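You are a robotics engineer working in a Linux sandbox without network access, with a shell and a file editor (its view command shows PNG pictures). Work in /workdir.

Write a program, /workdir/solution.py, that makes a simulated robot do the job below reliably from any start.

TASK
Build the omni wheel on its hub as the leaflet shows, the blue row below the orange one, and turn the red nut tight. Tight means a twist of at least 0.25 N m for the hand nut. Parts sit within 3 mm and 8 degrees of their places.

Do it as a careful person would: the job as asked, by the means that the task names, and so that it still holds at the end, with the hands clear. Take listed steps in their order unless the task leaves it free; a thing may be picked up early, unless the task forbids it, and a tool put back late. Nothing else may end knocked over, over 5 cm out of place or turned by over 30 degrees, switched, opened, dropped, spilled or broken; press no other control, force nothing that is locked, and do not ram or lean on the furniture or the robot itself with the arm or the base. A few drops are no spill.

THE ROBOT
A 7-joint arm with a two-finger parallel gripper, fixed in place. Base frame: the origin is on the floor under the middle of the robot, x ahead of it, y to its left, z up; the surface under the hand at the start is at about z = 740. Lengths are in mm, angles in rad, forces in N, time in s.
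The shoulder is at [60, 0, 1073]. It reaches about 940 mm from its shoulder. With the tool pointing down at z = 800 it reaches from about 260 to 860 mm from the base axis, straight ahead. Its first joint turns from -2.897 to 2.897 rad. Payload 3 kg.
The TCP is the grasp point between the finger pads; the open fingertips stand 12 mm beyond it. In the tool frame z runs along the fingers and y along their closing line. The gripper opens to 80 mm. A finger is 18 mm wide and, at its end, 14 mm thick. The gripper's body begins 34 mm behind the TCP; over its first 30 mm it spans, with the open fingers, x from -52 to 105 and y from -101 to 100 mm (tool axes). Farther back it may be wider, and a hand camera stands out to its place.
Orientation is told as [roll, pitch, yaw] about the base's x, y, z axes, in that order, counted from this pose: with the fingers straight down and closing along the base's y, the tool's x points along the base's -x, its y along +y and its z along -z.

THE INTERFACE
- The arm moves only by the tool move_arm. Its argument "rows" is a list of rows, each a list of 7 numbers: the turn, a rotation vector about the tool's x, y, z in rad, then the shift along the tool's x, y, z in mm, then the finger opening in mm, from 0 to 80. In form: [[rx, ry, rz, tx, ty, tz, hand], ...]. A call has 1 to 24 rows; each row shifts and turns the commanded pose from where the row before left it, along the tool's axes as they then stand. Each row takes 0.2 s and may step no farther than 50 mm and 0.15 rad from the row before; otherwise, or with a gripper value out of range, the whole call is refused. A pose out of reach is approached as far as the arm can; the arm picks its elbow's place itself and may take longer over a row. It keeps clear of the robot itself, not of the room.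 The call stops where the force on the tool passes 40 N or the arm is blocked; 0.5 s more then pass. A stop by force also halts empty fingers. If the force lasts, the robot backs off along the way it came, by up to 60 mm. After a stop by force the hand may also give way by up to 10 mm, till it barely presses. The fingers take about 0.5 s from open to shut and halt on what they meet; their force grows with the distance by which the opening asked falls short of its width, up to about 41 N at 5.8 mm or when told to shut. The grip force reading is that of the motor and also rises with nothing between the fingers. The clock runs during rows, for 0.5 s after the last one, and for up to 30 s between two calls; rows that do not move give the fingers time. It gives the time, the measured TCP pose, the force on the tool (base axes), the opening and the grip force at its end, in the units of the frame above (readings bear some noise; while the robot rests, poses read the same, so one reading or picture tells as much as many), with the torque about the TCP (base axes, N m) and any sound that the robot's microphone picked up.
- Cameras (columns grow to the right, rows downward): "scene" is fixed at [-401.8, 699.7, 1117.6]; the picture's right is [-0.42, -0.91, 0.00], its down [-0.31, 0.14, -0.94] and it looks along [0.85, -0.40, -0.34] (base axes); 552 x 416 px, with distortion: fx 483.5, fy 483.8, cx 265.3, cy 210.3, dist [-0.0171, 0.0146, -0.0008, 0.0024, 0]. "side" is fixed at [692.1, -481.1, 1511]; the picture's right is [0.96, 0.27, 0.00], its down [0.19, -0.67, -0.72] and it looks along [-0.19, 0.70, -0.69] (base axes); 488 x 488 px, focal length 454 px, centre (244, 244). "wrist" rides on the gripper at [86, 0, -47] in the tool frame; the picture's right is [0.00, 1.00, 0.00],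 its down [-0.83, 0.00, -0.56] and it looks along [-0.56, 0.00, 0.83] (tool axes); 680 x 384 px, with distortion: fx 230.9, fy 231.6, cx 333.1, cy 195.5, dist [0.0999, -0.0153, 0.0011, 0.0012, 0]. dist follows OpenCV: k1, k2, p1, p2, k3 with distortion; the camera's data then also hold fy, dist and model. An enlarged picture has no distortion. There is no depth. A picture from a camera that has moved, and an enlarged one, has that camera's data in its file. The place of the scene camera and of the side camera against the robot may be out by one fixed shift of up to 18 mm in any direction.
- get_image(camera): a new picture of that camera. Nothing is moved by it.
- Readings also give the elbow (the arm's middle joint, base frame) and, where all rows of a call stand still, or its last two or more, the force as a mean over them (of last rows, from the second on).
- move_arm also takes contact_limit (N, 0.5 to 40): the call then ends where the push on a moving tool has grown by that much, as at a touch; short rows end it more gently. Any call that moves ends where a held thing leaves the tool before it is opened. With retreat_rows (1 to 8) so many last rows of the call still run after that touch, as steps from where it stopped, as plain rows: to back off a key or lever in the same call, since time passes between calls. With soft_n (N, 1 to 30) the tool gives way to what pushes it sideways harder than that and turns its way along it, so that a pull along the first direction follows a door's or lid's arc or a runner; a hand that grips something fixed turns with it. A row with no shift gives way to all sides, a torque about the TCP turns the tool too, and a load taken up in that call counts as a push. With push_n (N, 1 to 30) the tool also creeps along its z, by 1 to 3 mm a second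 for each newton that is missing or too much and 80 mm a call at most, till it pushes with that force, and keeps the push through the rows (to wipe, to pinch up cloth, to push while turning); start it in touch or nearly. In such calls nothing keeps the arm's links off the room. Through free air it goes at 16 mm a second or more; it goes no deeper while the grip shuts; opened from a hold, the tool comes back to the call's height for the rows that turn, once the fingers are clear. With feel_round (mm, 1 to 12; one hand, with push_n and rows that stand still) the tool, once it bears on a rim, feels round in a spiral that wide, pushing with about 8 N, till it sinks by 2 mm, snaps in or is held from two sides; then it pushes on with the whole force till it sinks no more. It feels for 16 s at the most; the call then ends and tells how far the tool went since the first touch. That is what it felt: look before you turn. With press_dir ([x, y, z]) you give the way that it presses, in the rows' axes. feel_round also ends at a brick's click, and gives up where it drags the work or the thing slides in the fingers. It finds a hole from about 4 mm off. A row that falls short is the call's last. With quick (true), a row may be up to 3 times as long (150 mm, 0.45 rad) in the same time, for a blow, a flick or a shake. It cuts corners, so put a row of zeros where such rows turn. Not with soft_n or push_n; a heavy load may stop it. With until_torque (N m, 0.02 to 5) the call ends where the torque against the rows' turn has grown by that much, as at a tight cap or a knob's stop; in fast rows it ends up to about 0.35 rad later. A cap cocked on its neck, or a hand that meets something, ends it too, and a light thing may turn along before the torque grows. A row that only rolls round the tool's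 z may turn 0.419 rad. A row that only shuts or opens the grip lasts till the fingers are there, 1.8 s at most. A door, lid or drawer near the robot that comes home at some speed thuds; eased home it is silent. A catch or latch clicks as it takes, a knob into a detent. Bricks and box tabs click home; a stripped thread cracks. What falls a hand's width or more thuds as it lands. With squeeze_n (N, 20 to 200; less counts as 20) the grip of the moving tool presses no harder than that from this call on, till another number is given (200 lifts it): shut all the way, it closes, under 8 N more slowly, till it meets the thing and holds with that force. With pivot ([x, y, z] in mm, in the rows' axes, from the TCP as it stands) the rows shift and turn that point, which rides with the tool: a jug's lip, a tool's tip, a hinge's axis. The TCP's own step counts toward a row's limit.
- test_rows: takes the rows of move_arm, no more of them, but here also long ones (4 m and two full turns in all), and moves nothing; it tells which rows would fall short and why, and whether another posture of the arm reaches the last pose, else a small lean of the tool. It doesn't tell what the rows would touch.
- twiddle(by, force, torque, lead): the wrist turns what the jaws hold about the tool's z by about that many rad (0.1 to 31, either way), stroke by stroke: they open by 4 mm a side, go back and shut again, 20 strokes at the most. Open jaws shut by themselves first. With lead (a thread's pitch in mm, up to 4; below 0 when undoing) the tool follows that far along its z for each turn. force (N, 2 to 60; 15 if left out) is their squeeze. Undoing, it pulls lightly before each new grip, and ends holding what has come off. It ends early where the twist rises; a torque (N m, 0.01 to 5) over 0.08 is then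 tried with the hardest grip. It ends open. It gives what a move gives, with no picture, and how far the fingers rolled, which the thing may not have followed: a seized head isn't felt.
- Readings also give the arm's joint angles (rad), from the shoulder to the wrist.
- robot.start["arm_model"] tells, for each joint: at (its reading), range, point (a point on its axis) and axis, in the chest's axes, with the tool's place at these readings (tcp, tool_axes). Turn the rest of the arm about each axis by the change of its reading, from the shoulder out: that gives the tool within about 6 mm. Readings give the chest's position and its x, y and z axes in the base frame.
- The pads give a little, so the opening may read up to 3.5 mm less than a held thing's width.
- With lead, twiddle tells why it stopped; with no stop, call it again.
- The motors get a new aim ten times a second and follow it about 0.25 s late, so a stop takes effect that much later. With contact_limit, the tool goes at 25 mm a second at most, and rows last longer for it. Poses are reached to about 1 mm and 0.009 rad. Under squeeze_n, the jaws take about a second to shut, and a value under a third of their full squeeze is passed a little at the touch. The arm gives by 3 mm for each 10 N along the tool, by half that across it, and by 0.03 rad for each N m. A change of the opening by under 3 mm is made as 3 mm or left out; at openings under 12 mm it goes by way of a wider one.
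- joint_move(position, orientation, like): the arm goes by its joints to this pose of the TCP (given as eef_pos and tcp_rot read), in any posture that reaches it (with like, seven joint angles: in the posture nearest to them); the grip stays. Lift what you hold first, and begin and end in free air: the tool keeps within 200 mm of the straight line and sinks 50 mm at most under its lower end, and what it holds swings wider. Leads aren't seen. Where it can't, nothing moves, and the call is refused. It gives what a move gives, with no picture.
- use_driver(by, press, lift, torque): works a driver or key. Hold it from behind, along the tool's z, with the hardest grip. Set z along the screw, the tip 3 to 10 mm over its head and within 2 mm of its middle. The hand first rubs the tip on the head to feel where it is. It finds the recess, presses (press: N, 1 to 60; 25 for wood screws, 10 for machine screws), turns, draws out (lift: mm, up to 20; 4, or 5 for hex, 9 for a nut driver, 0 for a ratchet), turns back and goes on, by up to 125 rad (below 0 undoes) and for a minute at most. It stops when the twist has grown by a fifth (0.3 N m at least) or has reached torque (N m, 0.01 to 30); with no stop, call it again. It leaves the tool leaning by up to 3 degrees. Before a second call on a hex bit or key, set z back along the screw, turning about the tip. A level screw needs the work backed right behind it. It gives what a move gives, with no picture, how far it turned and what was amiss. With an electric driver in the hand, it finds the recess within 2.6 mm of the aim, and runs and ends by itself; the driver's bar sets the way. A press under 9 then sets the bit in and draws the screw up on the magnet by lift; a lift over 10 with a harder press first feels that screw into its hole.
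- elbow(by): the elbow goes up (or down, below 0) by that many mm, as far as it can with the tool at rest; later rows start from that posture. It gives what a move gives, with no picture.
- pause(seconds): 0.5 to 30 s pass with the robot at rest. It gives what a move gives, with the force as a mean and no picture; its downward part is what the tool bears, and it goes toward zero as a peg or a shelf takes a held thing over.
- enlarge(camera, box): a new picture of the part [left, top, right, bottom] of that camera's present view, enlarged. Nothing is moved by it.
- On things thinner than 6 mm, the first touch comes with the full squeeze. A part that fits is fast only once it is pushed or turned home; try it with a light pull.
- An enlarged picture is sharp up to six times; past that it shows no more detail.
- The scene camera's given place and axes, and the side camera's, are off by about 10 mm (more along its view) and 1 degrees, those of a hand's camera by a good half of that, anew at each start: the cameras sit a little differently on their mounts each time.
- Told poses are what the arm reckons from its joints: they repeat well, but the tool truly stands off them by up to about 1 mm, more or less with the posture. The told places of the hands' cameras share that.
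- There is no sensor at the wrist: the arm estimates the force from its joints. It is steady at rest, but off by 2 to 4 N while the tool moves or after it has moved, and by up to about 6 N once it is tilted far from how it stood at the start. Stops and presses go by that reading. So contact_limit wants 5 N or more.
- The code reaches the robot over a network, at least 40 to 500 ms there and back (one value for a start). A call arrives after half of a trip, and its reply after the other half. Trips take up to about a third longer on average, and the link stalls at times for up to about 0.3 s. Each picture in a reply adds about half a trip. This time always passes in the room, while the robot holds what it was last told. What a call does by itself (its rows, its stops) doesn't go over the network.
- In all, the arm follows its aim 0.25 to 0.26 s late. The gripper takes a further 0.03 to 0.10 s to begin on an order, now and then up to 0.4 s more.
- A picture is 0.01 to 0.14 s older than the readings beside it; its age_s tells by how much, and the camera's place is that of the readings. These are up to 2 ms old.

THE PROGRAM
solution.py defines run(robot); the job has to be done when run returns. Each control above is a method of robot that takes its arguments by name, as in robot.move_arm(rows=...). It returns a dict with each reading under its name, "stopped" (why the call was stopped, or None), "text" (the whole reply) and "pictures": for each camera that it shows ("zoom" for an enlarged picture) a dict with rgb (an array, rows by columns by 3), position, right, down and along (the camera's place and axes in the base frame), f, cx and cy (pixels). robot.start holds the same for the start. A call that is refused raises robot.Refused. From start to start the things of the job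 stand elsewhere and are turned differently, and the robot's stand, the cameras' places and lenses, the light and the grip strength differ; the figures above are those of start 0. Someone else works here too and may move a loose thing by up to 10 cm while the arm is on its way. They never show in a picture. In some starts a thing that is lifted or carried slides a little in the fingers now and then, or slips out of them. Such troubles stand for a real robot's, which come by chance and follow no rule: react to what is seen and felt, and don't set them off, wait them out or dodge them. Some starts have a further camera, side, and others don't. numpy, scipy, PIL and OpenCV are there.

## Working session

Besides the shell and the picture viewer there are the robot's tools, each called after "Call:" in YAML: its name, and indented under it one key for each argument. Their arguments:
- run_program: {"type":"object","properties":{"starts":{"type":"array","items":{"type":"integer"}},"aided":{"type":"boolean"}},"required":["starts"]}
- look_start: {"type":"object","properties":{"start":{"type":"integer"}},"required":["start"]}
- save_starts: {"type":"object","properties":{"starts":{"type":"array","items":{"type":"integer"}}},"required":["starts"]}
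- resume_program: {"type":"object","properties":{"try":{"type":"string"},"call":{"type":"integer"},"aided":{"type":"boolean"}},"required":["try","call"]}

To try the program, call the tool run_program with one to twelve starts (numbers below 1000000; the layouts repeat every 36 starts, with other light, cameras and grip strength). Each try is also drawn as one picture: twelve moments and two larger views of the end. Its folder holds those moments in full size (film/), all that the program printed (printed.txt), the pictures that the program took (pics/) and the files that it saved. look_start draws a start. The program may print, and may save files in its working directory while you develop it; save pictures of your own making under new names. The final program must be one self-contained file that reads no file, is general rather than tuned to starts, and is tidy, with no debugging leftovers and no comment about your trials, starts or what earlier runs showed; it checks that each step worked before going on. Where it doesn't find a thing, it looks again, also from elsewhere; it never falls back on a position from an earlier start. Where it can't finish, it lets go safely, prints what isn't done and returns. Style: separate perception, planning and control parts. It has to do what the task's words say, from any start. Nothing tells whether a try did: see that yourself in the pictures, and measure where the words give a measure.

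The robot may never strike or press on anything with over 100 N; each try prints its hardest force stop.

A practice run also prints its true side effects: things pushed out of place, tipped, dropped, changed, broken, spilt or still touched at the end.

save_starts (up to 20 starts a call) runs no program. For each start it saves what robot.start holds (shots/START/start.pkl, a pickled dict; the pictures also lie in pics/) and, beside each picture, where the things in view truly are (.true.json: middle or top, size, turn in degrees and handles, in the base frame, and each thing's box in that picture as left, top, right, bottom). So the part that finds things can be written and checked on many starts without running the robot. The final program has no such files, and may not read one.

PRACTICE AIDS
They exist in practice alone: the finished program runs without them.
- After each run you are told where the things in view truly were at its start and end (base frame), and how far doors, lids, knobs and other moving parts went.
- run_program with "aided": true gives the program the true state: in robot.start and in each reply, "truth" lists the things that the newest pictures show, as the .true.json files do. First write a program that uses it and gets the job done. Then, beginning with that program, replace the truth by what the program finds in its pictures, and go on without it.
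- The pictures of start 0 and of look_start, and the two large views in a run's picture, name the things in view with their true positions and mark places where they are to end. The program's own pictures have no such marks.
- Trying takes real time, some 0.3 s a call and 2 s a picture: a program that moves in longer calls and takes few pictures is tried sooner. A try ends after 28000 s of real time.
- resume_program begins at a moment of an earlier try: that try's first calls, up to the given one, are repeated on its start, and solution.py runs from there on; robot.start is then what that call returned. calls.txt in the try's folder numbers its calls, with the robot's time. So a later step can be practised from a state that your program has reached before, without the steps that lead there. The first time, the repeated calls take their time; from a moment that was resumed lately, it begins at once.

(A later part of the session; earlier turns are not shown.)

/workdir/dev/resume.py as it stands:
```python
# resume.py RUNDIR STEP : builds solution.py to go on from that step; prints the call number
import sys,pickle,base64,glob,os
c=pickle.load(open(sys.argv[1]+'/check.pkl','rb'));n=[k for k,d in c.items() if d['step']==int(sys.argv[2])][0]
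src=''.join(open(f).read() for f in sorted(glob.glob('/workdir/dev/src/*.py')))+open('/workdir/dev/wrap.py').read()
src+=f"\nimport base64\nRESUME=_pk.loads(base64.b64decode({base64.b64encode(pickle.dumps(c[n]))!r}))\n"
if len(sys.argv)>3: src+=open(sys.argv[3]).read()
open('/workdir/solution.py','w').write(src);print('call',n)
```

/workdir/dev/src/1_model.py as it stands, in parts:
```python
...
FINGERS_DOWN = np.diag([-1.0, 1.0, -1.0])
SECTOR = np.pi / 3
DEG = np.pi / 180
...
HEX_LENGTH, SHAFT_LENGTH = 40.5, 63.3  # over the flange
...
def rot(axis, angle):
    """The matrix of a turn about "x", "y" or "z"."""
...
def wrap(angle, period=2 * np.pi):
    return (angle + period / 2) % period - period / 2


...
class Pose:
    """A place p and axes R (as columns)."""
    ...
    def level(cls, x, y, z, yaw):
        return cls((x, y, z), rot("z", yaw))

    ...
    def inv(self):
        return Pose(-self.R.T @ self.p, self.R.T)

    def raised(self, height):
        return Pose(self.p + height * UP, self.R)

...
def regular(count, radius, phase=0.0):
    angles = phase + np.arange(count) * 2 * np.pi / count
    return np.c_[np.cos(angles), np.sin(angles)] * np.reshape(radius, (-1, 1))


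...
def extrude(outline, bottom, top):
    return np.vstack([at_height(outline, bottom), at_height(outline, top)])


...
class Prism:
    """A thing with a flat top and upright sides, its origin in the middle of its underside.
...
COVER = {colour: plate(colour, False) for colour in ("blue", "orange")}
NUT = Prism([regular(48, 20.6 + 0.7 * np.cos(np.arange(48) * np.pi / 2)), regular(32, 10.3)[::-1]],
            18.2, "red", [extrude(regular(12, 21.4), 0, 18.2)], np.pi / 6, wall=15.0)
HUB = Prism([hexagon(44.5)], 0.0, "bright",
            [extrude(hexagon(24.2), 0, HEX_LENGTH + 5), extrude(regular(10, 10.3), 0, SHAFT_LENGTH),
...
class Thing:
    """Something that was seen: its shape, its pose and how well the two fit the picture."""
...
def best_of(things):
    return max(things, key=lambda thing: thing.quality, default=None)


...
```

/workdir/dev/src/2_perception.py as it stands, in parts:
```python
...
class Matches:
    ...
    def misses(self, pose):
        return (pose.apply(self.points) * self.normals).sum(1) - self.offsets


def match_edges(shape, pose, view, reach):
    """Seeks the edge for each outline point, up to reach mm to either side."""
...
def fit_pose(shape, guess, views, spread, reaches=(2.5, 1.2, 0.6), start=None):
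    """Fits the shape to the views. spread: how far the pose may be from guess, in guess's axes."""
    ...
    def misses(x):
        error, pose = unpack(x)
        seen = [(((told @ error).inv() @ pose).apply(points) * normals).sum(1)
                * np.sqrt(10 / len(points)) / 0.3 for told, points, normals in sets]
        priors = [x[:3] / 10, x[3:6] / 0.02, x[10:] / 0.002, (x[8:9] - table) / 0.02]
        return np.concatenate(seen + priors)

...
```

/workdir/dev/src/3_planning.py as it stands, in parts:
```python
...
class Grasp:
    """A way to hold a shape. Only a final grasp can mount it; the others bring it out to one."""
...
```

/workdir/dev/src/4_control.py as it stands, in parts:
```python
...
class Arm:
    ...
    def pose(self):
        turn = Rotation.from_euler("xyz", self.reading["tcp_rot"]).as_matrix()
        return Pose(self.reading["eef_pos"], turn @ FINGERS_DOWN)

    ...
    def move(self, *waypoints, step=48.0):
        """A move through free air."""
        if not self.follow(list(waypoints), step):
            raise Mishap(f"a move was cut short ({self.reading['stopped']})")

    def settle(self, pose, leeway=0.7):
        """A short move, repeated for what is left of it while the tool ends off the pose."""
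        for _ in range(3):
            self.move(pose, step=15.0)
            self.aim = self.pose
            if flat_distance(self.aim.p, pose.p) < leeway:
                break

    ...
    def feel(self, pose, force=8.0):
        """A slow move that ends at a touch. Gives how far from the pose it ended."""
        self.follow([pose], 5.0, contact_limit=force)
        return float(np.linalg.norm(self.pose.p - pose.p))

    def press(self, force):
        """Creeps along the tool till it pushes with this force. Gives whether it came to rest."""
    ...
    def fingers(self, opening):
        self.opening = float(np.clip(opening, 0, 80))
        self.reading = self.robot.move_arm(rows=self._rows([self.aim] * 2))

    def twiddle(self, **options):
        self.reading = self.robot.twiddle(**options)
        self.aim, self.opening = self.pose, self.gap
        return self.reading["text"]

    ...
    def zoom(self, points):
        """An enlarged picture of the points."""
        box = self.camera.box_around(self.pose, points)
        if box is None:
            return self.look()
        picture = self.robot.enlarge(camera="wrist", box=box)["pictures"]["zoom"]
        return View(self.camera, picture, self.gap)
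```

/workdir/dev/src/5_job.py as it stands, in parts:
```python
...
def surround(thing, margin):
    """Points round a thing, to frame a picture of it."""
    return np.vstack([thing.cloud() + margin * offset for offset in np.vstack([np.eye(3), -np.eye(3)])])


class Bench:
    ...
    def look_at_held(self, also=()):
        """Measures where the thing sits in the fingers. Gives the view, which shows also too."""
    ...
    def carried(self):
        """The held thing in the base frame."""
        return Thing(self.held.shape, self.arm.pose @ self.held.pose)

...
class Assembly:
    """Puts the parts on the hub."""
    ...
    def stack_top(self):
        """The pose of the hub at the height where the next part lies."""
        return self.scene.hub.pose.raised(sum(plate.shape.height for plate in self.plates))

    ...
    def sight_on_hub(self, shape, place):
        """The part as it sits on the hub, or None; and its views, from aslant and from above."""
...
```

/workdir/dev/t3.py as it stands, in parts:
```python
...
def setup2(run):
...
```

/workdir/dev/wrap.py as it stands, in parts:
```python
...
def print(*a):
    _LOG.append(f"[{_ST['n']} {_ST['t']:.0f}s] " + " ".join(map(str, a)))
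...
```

```bash
cd /workdir && cat > dev/t23.py <<'E'
import sys;sys.path.insert(0,'dev');from t17 import *
V,log,pics,tb=setup2('runs/015_start22')
for r,a,b in [(20.6,.7,10.3),(20.9,.7,10.45),(21.1,.7,10.55),(21.1,.5,10.55),(21.1,.6,10.3),(21.1,.6,10.8),(21.3,.6,10.65),(21.5,.5,10.6)]:
  N=Prism([regular(72, r + a * np.cos(np.arange(72) * np.pi / 3)), regular(32, b)[::-1]],16.0, "red", [extrude(regular(12, 21.4), 0, 16)], np.pi / 6,spacing=2)
  def ms(t,v): m=match_edges(N,t.pose,v,.6);x=np.abs(m.misses(t.pose));return round(float(np.median(x)),3)
  print(r,a,b)
  for vs,g in (([V(558),V(561)],Pose.level(659.1,-1.9,740.4,0.02)),([V(561)],Pose.level(659.1,-1.9,740.4,0.02)),([V(584),V(587)],Pose.level(399,413.5,825,20.4*DEG)),([V(587)],Pose.level(399,413.5,825,20.4*DEG))):
    t=fit_pose(N,g,vs,(5,5,5,.002,.002,.3));print('   ',t.pose.p,round(t.quality,2),ms(t,vs[-1]))
E
python dev/t23.py
```

```text
20.6 0.7 10.3
    [658.86  -1.95 742.91] 0.53 0.048
    [658.77  -1.97 742.99] 0.99 0.05
    [399.26 413.06 825.4 ] 0.45 0.181
    [399.03 413.53 829.55] 0.96 0.043
20.9 0.7 10.45
    [659.99  -1.67 741.7 ] 0.8 0.046
    [659.88  -1.69 741.78] 0.98 0.049
    [399.06 413.23 824.58] 0.62 0.164
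    [399.01 413.55 827.03] 0.95 0.053
21.1 0.7 10.55
    [660.65  -1.51 740.95] 0.79 0.047
    [660.63  -1.5  740.97] 0.98 0.049
    [399.02 413.44 824.12] 0.73 0.126
    [399.01 413.55 825.35] 0.91 0.054
21.1 0.5 10.55
    [660.69  -1.51 740.93] 0.78 0.093
    [660.66  -1.49 740.96] 0.99 0.087
    [399.   413.43 824.04] 0.76 0.112
    [399.01 413.55 825.12] 0.97 0.088
21.1 0.6 10.3
    [660.63  -1.54 740.94] 0.85 0.044
    [660.59  -1.54 740.97] 1.0 0.041
    [399.01 413.44 823.98] 0.74 0.147
    [398.98 413.56 825.28] 0.95 0.044
21.1 0.6 10.8
    [660.69  -1.53 740.92] 0.85 0.042
    [660.65  -1.53 740.95] 0.94 0.046
    [399.   413.41 823.89] 0.8 0.14
    [398.98 413.54 825.12] 0.93 0.048
21.3 0.6 10.65
    [661.33  -1.34 740.21] 0.75 0.055
    [661.38  -1.32 740.16] 0.96 0.054
    [398.97 413.54 823.26] 0.81 0.063
    [398.99 413.56 823.59] 0.95 0.071
21.5 0.5 10.6
    [661.92  -1.19 739.49] 0.66 0.088
    [662.07  -1.13 739.37] 0.99 0.091
    [398.93 413.61 822.32] 0.92 0.101
    [398.97 413.59 821.66] 0.88 0.079
```

```bash
cd /workdir && python - <<'E'
import sys;sys.path.insert(0,'dev');from ed import *
sub(M,[(('NUT = Prism(','HUB = Prism('),'''NUT = Prism([regular(72, 21.28 + 0.62 * np.cos(np.arange(72) * SECTOR)), regular(32, 10.6)[::-1]],
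            16.0, "red", [extrude(regular(12, 22.0), 0, 16)], np.pi / 6)
''')])
E
cat > dev/x1.py <<'E'
def _nut(self):
    bench, arm, scene = self.bench, self.arm, self.scene
    scene.loose.clear(); arm.opening = 0.0
    bench.grasp = Grasp(Pose(), 56, 42.5, True)
    bench.held = Thing(NUT, Pose([1.3, .2, 15.5], rot("z", np.pi/12) @ FINGERS_DOWN))
    bench.look_at_held(); bench.look_at_held()
    hub = scene.hub.pose.p; top = hub[2] + SHAFT_LENGTH
    def tool_at(z): return Pose.level(hub[0], hub[1], z, (arm.pose @ bench.held.pose).yaw) @ bench.held.pose.inv()
    def say(s): print(s, bench.carried().pose.p - hub, arm.reading["ft_force"], arm.reading["moment"], arm.gap, arm.reading.get("sound"))
    last = [None]
    def see(s):
        v = arm.zoom(surround(Thing(NUT, Pose.level(hub[0], hub[1], top - 8, 0)), 14))
        t = best_of(fit_pose(NUT, Pose.level(hub[0], hub[1], z, y * DEG), [v], (2, 2, 5, .05, .05, .2)) for z in np.arange(819, 840, 3) for y in (0, 10, 20))
        print(s, "seen", t.pose.p - hub, f"tilt {t.pose.tilt/DEG:.1f} yaw {wrap(t.pose.yaw, np.pi/6)/DEG:.1f} q {t.quality:.2f}")
    arm.settle(tool_at(top + 4), 0.3); say("above")
    arm.feel(tool_at(top - 16), 8.0); say("felt"); see("felt")
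    arm.press(6.0); say("pressed"); see("pressed")
    arm.fingers(52); say("opened"); see("opened")
    arm.move(tool_at(820.5 + 2)); see("lowered")
    for by in (3.0, 3.0, 6.3, 12.6, 31, 31):
        text = arm.twiddle(by=by, force=15, torque=0.4, lead=0.01 if by < 7 else 0.01)
        print(text.split("chest axes")[1][60:].replace("\n", "; ")); say("tw"); see("tw")
        if "None" not in str(arm.reading["stopped"]): break
    arm.fingers(56); bench.held = None
    arm.move(arm.aim.raised(50))
    self.sight_on_hub(NUT, self.stack_top())
Assembly.mount_nut = _nut
E
python dev/resume.py runs/015_start22 8 dev/x1.py
```

```text
call 555
```

Call:
resume_program:
  try: "015_start22"
  call: 568

```text
start 22: the program ran to its end; ended at 850 s after 33 calls; force stops 0; side effects: none; picture: runs/016_start22/film.png
truly, at the start (base frame, mm): slotted carrier middle [193.0, 463.0, 747.0], turned -60.0 degrees; wheel roller middle [406.0, 113.0, 751.0], turned -67.0 degrees; wheel roller middle [513.0, 476.0, 751.0], turned 49.0 degrees; wheel roller middle [426.0, 297.0, 751.0], turned 17.0 degrees; wheel roller middle [535.0, 14.0, 751.0], turned -18.0 degrees; wheel roller middle [331.0, 224.0, 751.0], turned 120.0 degrees; wheel roller middle [674.0, 356.0, 751.0], turned 37.0 degrees; plain cover middle [-4.0, 654.0, 744.0], turned 7.0 degrees; slotted carrier middle [334.0, 599.0, 747.0], turned -37.0 degrees; wheel roller middle [342.0, 310.0, 751.0], turned -156.0 degrees; wheel roller middle [485.0, 81.0, 751.0], turned -164.0 degrees; wheel roller middle [781.0, 163.0, 751.0], turned 177.0 degrees; wheel roller middle [494.0, 383.0, 751.0], turned 67.0 degrees; wheel roller middle [294.0, 350.0, 751.0], turned 15.0 degrees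; wheel roller middle [732.0, 199.0, 751.0], turned -152.0 degrees; plain cover middle [201.0, 742.0, 744.0], turned 44.0 degrees
truly, at the end (base frame, mm): slotted carrier middle [400.0, 414.0, 781.0], turned -104.0 degrees; wheel roller middle [384.0, 351.0, 785.0], turned -14.0 degrees; wheel roller middle [416.0, 477.0, 785.0], turned -14.0 degrees; wheel roller middle [445.0, 460.0, 808.0], turned 135.0 degrees; wheel roller middle [417.0, 351.0, 808.0], turned 15.0 degrees; wheel roller middle [353.0, 459.0, 785.0], turned -134.0 degrees; wheel roller middle [337.0, 397.0, 785.0], turned 106.0 degrees; plain cover middle [400.0, 414.0, 792.0], turned -44.0 degrees; slotted carrier middle [399.0, 414.0, 804.0], turned -45.0 degrees; wheel roller middle [447.0, 369.0, 785.0], turned -134.0 degrees; wheel roller middle [383.0, 476.0, 808.0], turned 15.0 degrees; wheel roller middle [462.0, 397.0, 808.0], turned 75.0 degrees; wheel roller middle [354.0, 368.0, 808.0], turned 135.0 degrees; wheel roller middle [462.0, 431.0, 785.0], turned 106.0 degrees; wheel roller middle [337.0, 430.0, 808.0], turned -105.0 degrees; plain cover middle [399.0, 414.0, 815.0], turned 15.0 degrees
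[32 850s] The wheel is built and its nut is tight.
```

```bash
cd /workdir; cat runs/016_start22/log.txt; cat dev/x1.py; wc -l dev/src/*
```

```text
[0 0s] calib 0 resumed [0 0 740.4] err [ 0.3 -0.2  9.1] [8.5 3.  1.2] colour [184. 172. 138.]
[0 0s] STEP 8 the red nut cpu 1
[1 0s]   held [-2.8 -0.1 17.8] moved [-4.1 -0.3  2.3] turn [-0.2 -0.4  0.3] q 0.67
[2 0s]   held [-2.8 -0.1 17.9] moved [ 0.  -0.   0.1] turn [-0.  -0.4 -0. ] q 0.65
[5 690s] above [-0.3 -0.2 66.9] [0.1, 0.8, -0.8] [-0.19, -0.07, -0.05] 41.9 None
[6 692s]   stop: stopped in row 5: the force on the tool changed by as much as was asked; the commanded pos [397.6, 411.2, 843.5] [-1.9, -0.2, 1.4] 41.9
[6 692s] felt [ 0.1  0.  51.3] [-1.9, -0.2, 1.4] [-0.14, -0.22, -0.09] 41.9 None
[7 692s] felt seen [-0.4 -0.8 51.9] tilt 0.3 yaw -14.9 q 0.68
[9 698s] press True [397.9 411.6 843.4] [-2.7, -1.2, 5.5]
[9 698s] pressed [ 0.4  0.4 51.2] [-2.7, -1.2, 5.5] [-0.15, -0.21, -0.1] 41.9 None
[10 698s] pressed seen [ 0.  -0.1 51.8] tilt 0.0 yaw 14.6 q 0.70
[11 700s] opened [ 0.4  0.4 51.3] [-1.4, 0.4, 0.2] [-0.19, -0.16, -0.09] 51.9 None
[12 700s] opened seen [ 0.1 -0.1 51.7] tilt 0.3 yaw 14.9 q 0.75
[14 701s] lowered seen [-0.1 -0.  51.9] tilt 0.3 yaw -14.9 q 0.80
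[15 719s] TWIDDLE {'by': 3.0, 'force': 15, 'torque': 0.4, 'lead': 0.01} [398.4 413.4 838.4] [0.0, 0.0, -0.1] None 't: 719.3\neef_pos: [398.4, 413.4, 838.4]\ntcp_rot: [-0.016, 0.005, 0.136]\nft_force: [-0.6, 0.1, -0.8]\nmean force: [-0.53, 0.12, -0.65]\nmoment: [0.0, 0.0, -0.1]\nfinger_gap: 64.3\ngrip_force: 0.0\njoint angles: [1.244, 0.382, -0.342, 2.262, 0.23, 0.545, 0.59]\nelbow: [147.0, 171.1, 1337.1]\nchest position: [-0.1, -0.0, 1073.0]\nchest axes: [[1.0, 0.0, 0.0], [0.0, 1.0, 0.0], [0.0, 0.0, 1.0]]\nfingers rolled:'
[15 719s] s rolled: 3.002; strokes: 3
[15 719s] tw [ 2.1 -0.1 46.2] [-0.6, 0.1, -0.8] [0.0, 0.0, -0.1] 64.3 None
[16 719s] tw seen [ 0.4 -0.4 50.9] tilt 0.3 yaw -7.2 q 0.81
[17 737s] TWIDDLE {'by': 3.0, 'force': 15, 'torque': 0.4, 'lead': 0.01} [399.2 413.  837.8] [-0.01, 0.02, 0.0] None 't: 737.3\neef_pos: [399.2, 413.0, 837.8]\ntcp_rot: [-0.014, -0.012, -0.766]\nft_force: [0.7, -0.4, -1.3]\nmean force: [0.22, -0.32, -1.3]\nmoment: [-0.01, 0.02, 0.0]\nfinger_gap: 64.3\ngrip_force: 0.1\njoint angles: [1.241, 0.384, -0.339, 2.262, 0.225, 0.543, 1.497]\nelbow: [148.1, 171.0, 1336.9]\nchest position: [-0.1, -0.0, 1073.0]\nchest axes: [[1.0, 0.0, 0.0], [0.0, 1.0, 0.0], [0.0, 0.0, 1.0]]\nfingers ro'
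[17 737s] s rolled: 3.002; strokes: 3
[17 737s] tw [ 2.1 -2.8 45.6] [0.7, -0.4, -1.3] [-0.01, 0.02, 0.0] 64.3 None
[18 737s] tw seen [-1.4  2.1 51.8] tilt 2.2 yaw 9.1 q 0.50
[19 767s] TWIDDLE {'by': 6.3, 'force': 15, 'torque': 0.4, 'lead': 0.01} [399.3 413.9 836.9] [-0.04, -0.01, 0.04] None 't: 766.7\neef_pos: [399.3, 413.9, 836.9]\ntcp_rot: [-0.012, -0.012, -0.787]\nft_force: [-0.2, -0.5, -0.2]\nmean force: [-0.4, -0.3, -0.23]\nmoment: [-0.04, -0.01, 0.04]\nfinger_gap: 64.3\ngrip_force: 0.0\njoint angles: [1.141, 0.375, -0.243, 2.262, 0.152, 0.534, 1.569]\nelbow: [157.0, 165.1, 1338.0]\nchest position: [-0.1, -0.0, 1073.0]\nchest axes: [[1.0, 0.0, 0.0], [0.0, 1.0, 0.0], [0.0, 0.0, 1.0]]\nfingers'
[19 767s] s rolled: 6.301; strokes: 3
[19 767s] tw [ 2.2 -1.9 44.7] [-0.2, -0.5, -0.2] [-0.04, -0.01, 0.04] 64.3 None
[20 767s] tw seen [-0.3  0.6 49.2] tilt 0.4 yaw 0.9 q 0.60
[21 819s] TWIDDLE {'by': 12.6, 'force': 15, 'torque': 0.4, 'lead': 0.01} [398.9 414.8 835.7] [-0.08, -0.06, -0.01] None 't: 819.2\neef_pos: [398.9, 414.8, 835.7]\ntcp_rot: [-0.026, -0.021, -0.817]\nft_force: [0.3, 0.6, 0.0]\nmean force: [-0.05, 0.47, -0.04]\nmoment: [-0.08, -0.06, -0.01]\nfinger_gap: 64.3\ngrip_force: 0.0\njoint angles: [1.175, 0.386, -0.272, 2.25, 0.162, 0.553, 1.597]\nelbow: [155.0, 169.0, 1336.0]\nchest position: [-0.1, -0.0, 1073.0]\nchest axes: [[1.0, 0.0, 0.0], [0.0, 1.0, 0.0], [0.0, 0.0, 1.0]]\nfingers r'
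[21 819s] s rolled: 12.601; strokes: 5
[21 819s] tw [ 1.7 -1.3 43.6] [0.3, 0.6, 0.0] [-0.08, -0.06, -0.01] 64.3 None
[22 819s] tw seen [-0.4  3.9 58. ] tilt 14.1 yaw 13.9 q 0.81
[23 842s]   stop: the twist at the wrist rose to the torque asked for [398.8, 414.2, 835.5] [-0.6, 1.9, -1.1] 64.3
[23 842s] TWIDDLE {'by': 31, 'force': 15, 'torque': 0.4, 'lead': 0.01} [398.8 414.2 835.5] [-0.1, 0.12, -0.1] the twist at the wrist rose to the torque asked for 't: 842.1\neef_pos: [398.8, 414.2, 835.5]\ntcp_rot: [0.01, 0.031, 1.738]\nft_force: [-0.6, 1.9, -1.1]\nmean force: [-0.58, 2.0, -1.06]\nmoment: [-0.1, 0.12, -0.1]\nfinger_gap: 64.3\ngrip_force: 0.1\njoint angles: [0.679, 0.379, 0.199, 2.25, -0.173, 0.555, -0.724]\nelbow: [199.0, 133.1, 1336.9]\nchest position: [-0.1, -0.0, 1073.0]\nchest axes: [[1.0, 0.0, 0.0], [0.0, 1.0, 0.0], [0.0, 0.0, 1.0]]\nfingers rolled'
[23 842s] s rolled: 0.384; strokes: 2; stopped: the twist at the wrist rose to the torque asked for
[23 842s] tw [-0.6  2.9 43.2] [-0.6, 1.9, -1.1] [-0.1, 0.12, -0.1] 64.3 None
[24 842s] tw seen [-0.1  0.2 45.5] tilt 0.5 yaw -4.5 q 0.83
[32 850s] ONHUB nut [398.7 413.7 820.2] yaw 25.3 tilt 2.3 q 0.78 dz 1.5 dyaw 10.4
[32 850s] The wheel is built and its nut is tight.
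[32 850s] cpu 2
def _nut(self):
    bench, arm, scene = self.bench, self.arm, self.scene
    scene.loose.clear(); arm.opening = 0.0
    bench.grasp = Grasp(Pose(), 56, 42.5, True)
    bench.held = Thing(NUT, Pose([1.3, .2, 15.5], rot("z", np.pi/12) @ FINGERS_DOWN))
    bench.look_at_held(); bench.look_at_held()
    hub = scene.hub.pose.p; top = hub[2] + SHAFT_LENGTH
    def tool_at(z): return Pose.level(hub[0], hub[1], z, (arm.pose @ bench.held.pose).yaw) @ bench.held.pose.inv()
    def say(s): print(s, bench.carried().pose.p - hub, arm.reading["ft_force"], arm.reading["moment"], arm.gap, arm.reading.get("sound"))
    last = [None]
    def see(s):
        v = arm.zoom(surround(Thing(NUT, Pose.level(hub[0], hub[1], top - 8, 0)), 14))
        t = best_of(fit_pose(NUT, Pose.level(hub[0], hub[1], z, y * DEG), [v], (2, 2, 5, .05, .05, .2)) for z in np.arange(819, 840, 3) for y in (0, 10, 20))
        print(s, "seen", t.pose.p - hub, f"tilt {t.pose.tilt/DEG:.1f} yaw {wrap(t.pose.yaw, np.pi/6)/DEG:.1f} q {t.quality:.2f}")
    arm.settle(tool_at(top + 4), 0.3); say("above")
    arm.feel(tool_at(top - 16), 8.0); say("felt"); see("felt")
    arm.press(6.0); say("pressed"); see("pressed")
    arm.fingers(52); say("opened"); see("opened")
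    arm.move(tool_at(820.5 + 2)); see("lowered")
    for by in (3.0, 3.0, 6.3, 12.6, 31, 31):
        text = arm.twiddle(by=by, force=15, torque=0.4, lead=0.01 if by < 7 else 0.01)
        print(text.split("chest axes")[1][60:].replace("\n", "; ")); say("tw"); see("tw")
        if "None" not in str(arm.reading["stopped"]): break
    arm.fingers(56); bench.held = None
    arm.move(arm.aim.raised(50))
    self.sight_on_hub(NUT, self.stack_top())
Assembly.mount_nut = _nut
  339 dev/src/1_model.py
  672 dev/src/2_perception.py
  414 dev/src/3_planning.py
  125 dev/src/4_control.py
  617 dev/src/5_job.py
 2167 total
```

```bash
cd /workdir; cat dev/src/4_control.py
```

```text
# ======================================================================================
# Control: the arm, the fingers and the camera
# ======================================================================================

class Mishap(Exception):
    """A step went wrong in a way that another try may mend."""


class GiveUp(Exception):
    """The job can't be finished."""


class Arm:
    """Moves the tool to poses in the base frame, keeping count of the pose last commanded."""

    def __init__(self, robot):
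        self.robot, self.reading = robot, robot.start
        self.aim, self.opening = self.pose, 80.0
        self.camera = Camera(robot.start["pictures"]["wrist"], self.pose)

    @property
    def pose(self):
        turn = Rotation.from_euler("xyz", self.reading["tcp_rot"]).as_matrix()
        return Pose(self.reading["eef_pos"], turn @ FINGERS_DOWN)

    @property
    def gap(self):
        return float(self.reading["finger_gap"])

    @property
    def is_contorted(self):
        """Whether the wrist or the shoulder has flipped over, which costs the arm much of its reach."""
        _, _, upper_arm, _, forearm, wrist, _ = self.reading["joint angles"]
        return abs(upper_arm) > 2.0 or (abs(forearm) > 1.6 and wrist < 0)

    def _rows(self, poses):
        steps = [a.inv() @ b for a, b in zip([self.aim] + poses, poses)]
        return [[*map(float, to_rotvec(step.R)), *map(float, step.p), self.opening] for step in steps]

    def _track(self, aim):
        """Takes the pose that was read for the commanded one, where they differ by more than noise."""
        pose = self.pose
        off = np.abs(pose.p - aim.p) > 0.75
        askew = np.linalg.norm(to_rotvec(pose.R @ aim.R.T)) > 0.011
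        self.aim = Pose(np.where(off, pose.p, aim.p), pose.R if askew else aim.R)

    def can_follow(self, waypoints):
        try:
            return "fall short" not in self.robot.test_rows(rows=self._rows(waypoints))["text"]
        except self.robot.Refused:
            return False

    def follow(self, waypoints, step=48.0, **options):
        """Goes through the waypoints in straight lines. Gives whether it got to the last."""
        poses = [pose for a, b in zip([self.aim] + waypoints, waypoints)
                 for pose in between(a, b, step, 0.145)] + waypoints[-1:]
        for first in range(0, len(poses), 24):
            batch = poses[first:first + 24]
            self.reading = self.robot.move_arm(rows=self._rows(batch), **options)
            if self.reading["stopped"] or np.linalg.norm(self.pose.p - batch[-1].p) > 12:
                self.aim = self.pose
                return False
            self.aim = batch[-1]
        self._track(self.aim)
        return True

    def move(self, *waypoints, step=48.0):
        """A move through free air."""
        if not self.follow(list(waypoints), step):
            raise Mishap(f"a move was cut short ({self.reading['stopped']})")

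    def settle(self, pose, leeway=0.7):
        """A short move, repeated for what is left of it while the tool ends off the pose."""
        for _ in range(3):
            self.move(pose, step=15.0)
            self.aim = self.pose
            if flat_distance(self.aim.p, pose.p) < leeway:
                break

    def swing(self, pose):
        """Goes to the pose by the joints, into the plain posture with the elbow up."""
        angles = Rotation.from_matrix(pose.R @ FINGERS_DOWN.T).as_euler("xyz")
        try:
            self.reading = self.robot.joint_move(position=pose.p.tolist(), orientation=angles.tolist(),
                                                 like=[bearing(pose.p), 0, 0, 2.0, 0, 1.0, 0])
        except self.robot.Refused as refusal:
            raise Mishap("the arm can't change its posture") from refusal
        self.aim = self.pose

    def feel(self, pose, force=8.0):
        """A slow move that ends at a touch. Gives how far from the pose it ended."""
        self.follow([pose], 5.0, contact_limit=force)
        return float(np.linalg.norm(self.pose.p - pose.p))

    def press(self, force):
        """Creeps along the tool till it pushes with this force. Gives whether it came to rest."""
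        for _ in range(5):
            before = self.pose.p
            self.reading = self.robot.move_arm(rows=self._rows([self.aim] * 10), push_n=force)
            self.aim = self.pose
            if np.linalg.norm(self.pose.p - before) < 0.25:
                return True
        return False

    def fingers(self, opening):
        self.opening = float(np.clip(opening, 0, 80))
        self.reading = self.robot.move_arm(rows=self._rows([self.aim] * 2))

    def twiddle(self, **options):
        self.reading = self.robot.twiddle(**options)
        self.aim, self.opening = self.pose, self.gap
        return self.reading["text"]

    def look(self):
        return View(self.camera, self.robot.get_image(camera="wrist")["pictures"]["wrist"], self.gap)

    def zoom(self, points):
        """An enlarged picture of the points."""
        box = self.camera.box_around(self.pose, points)
        if box is None:
            return self.look()
        picture = self.robot.enlarge(camera="wrist", box=box)["pictures"]["zoom"]
        return View(self.camera, picture, self.gap)
```

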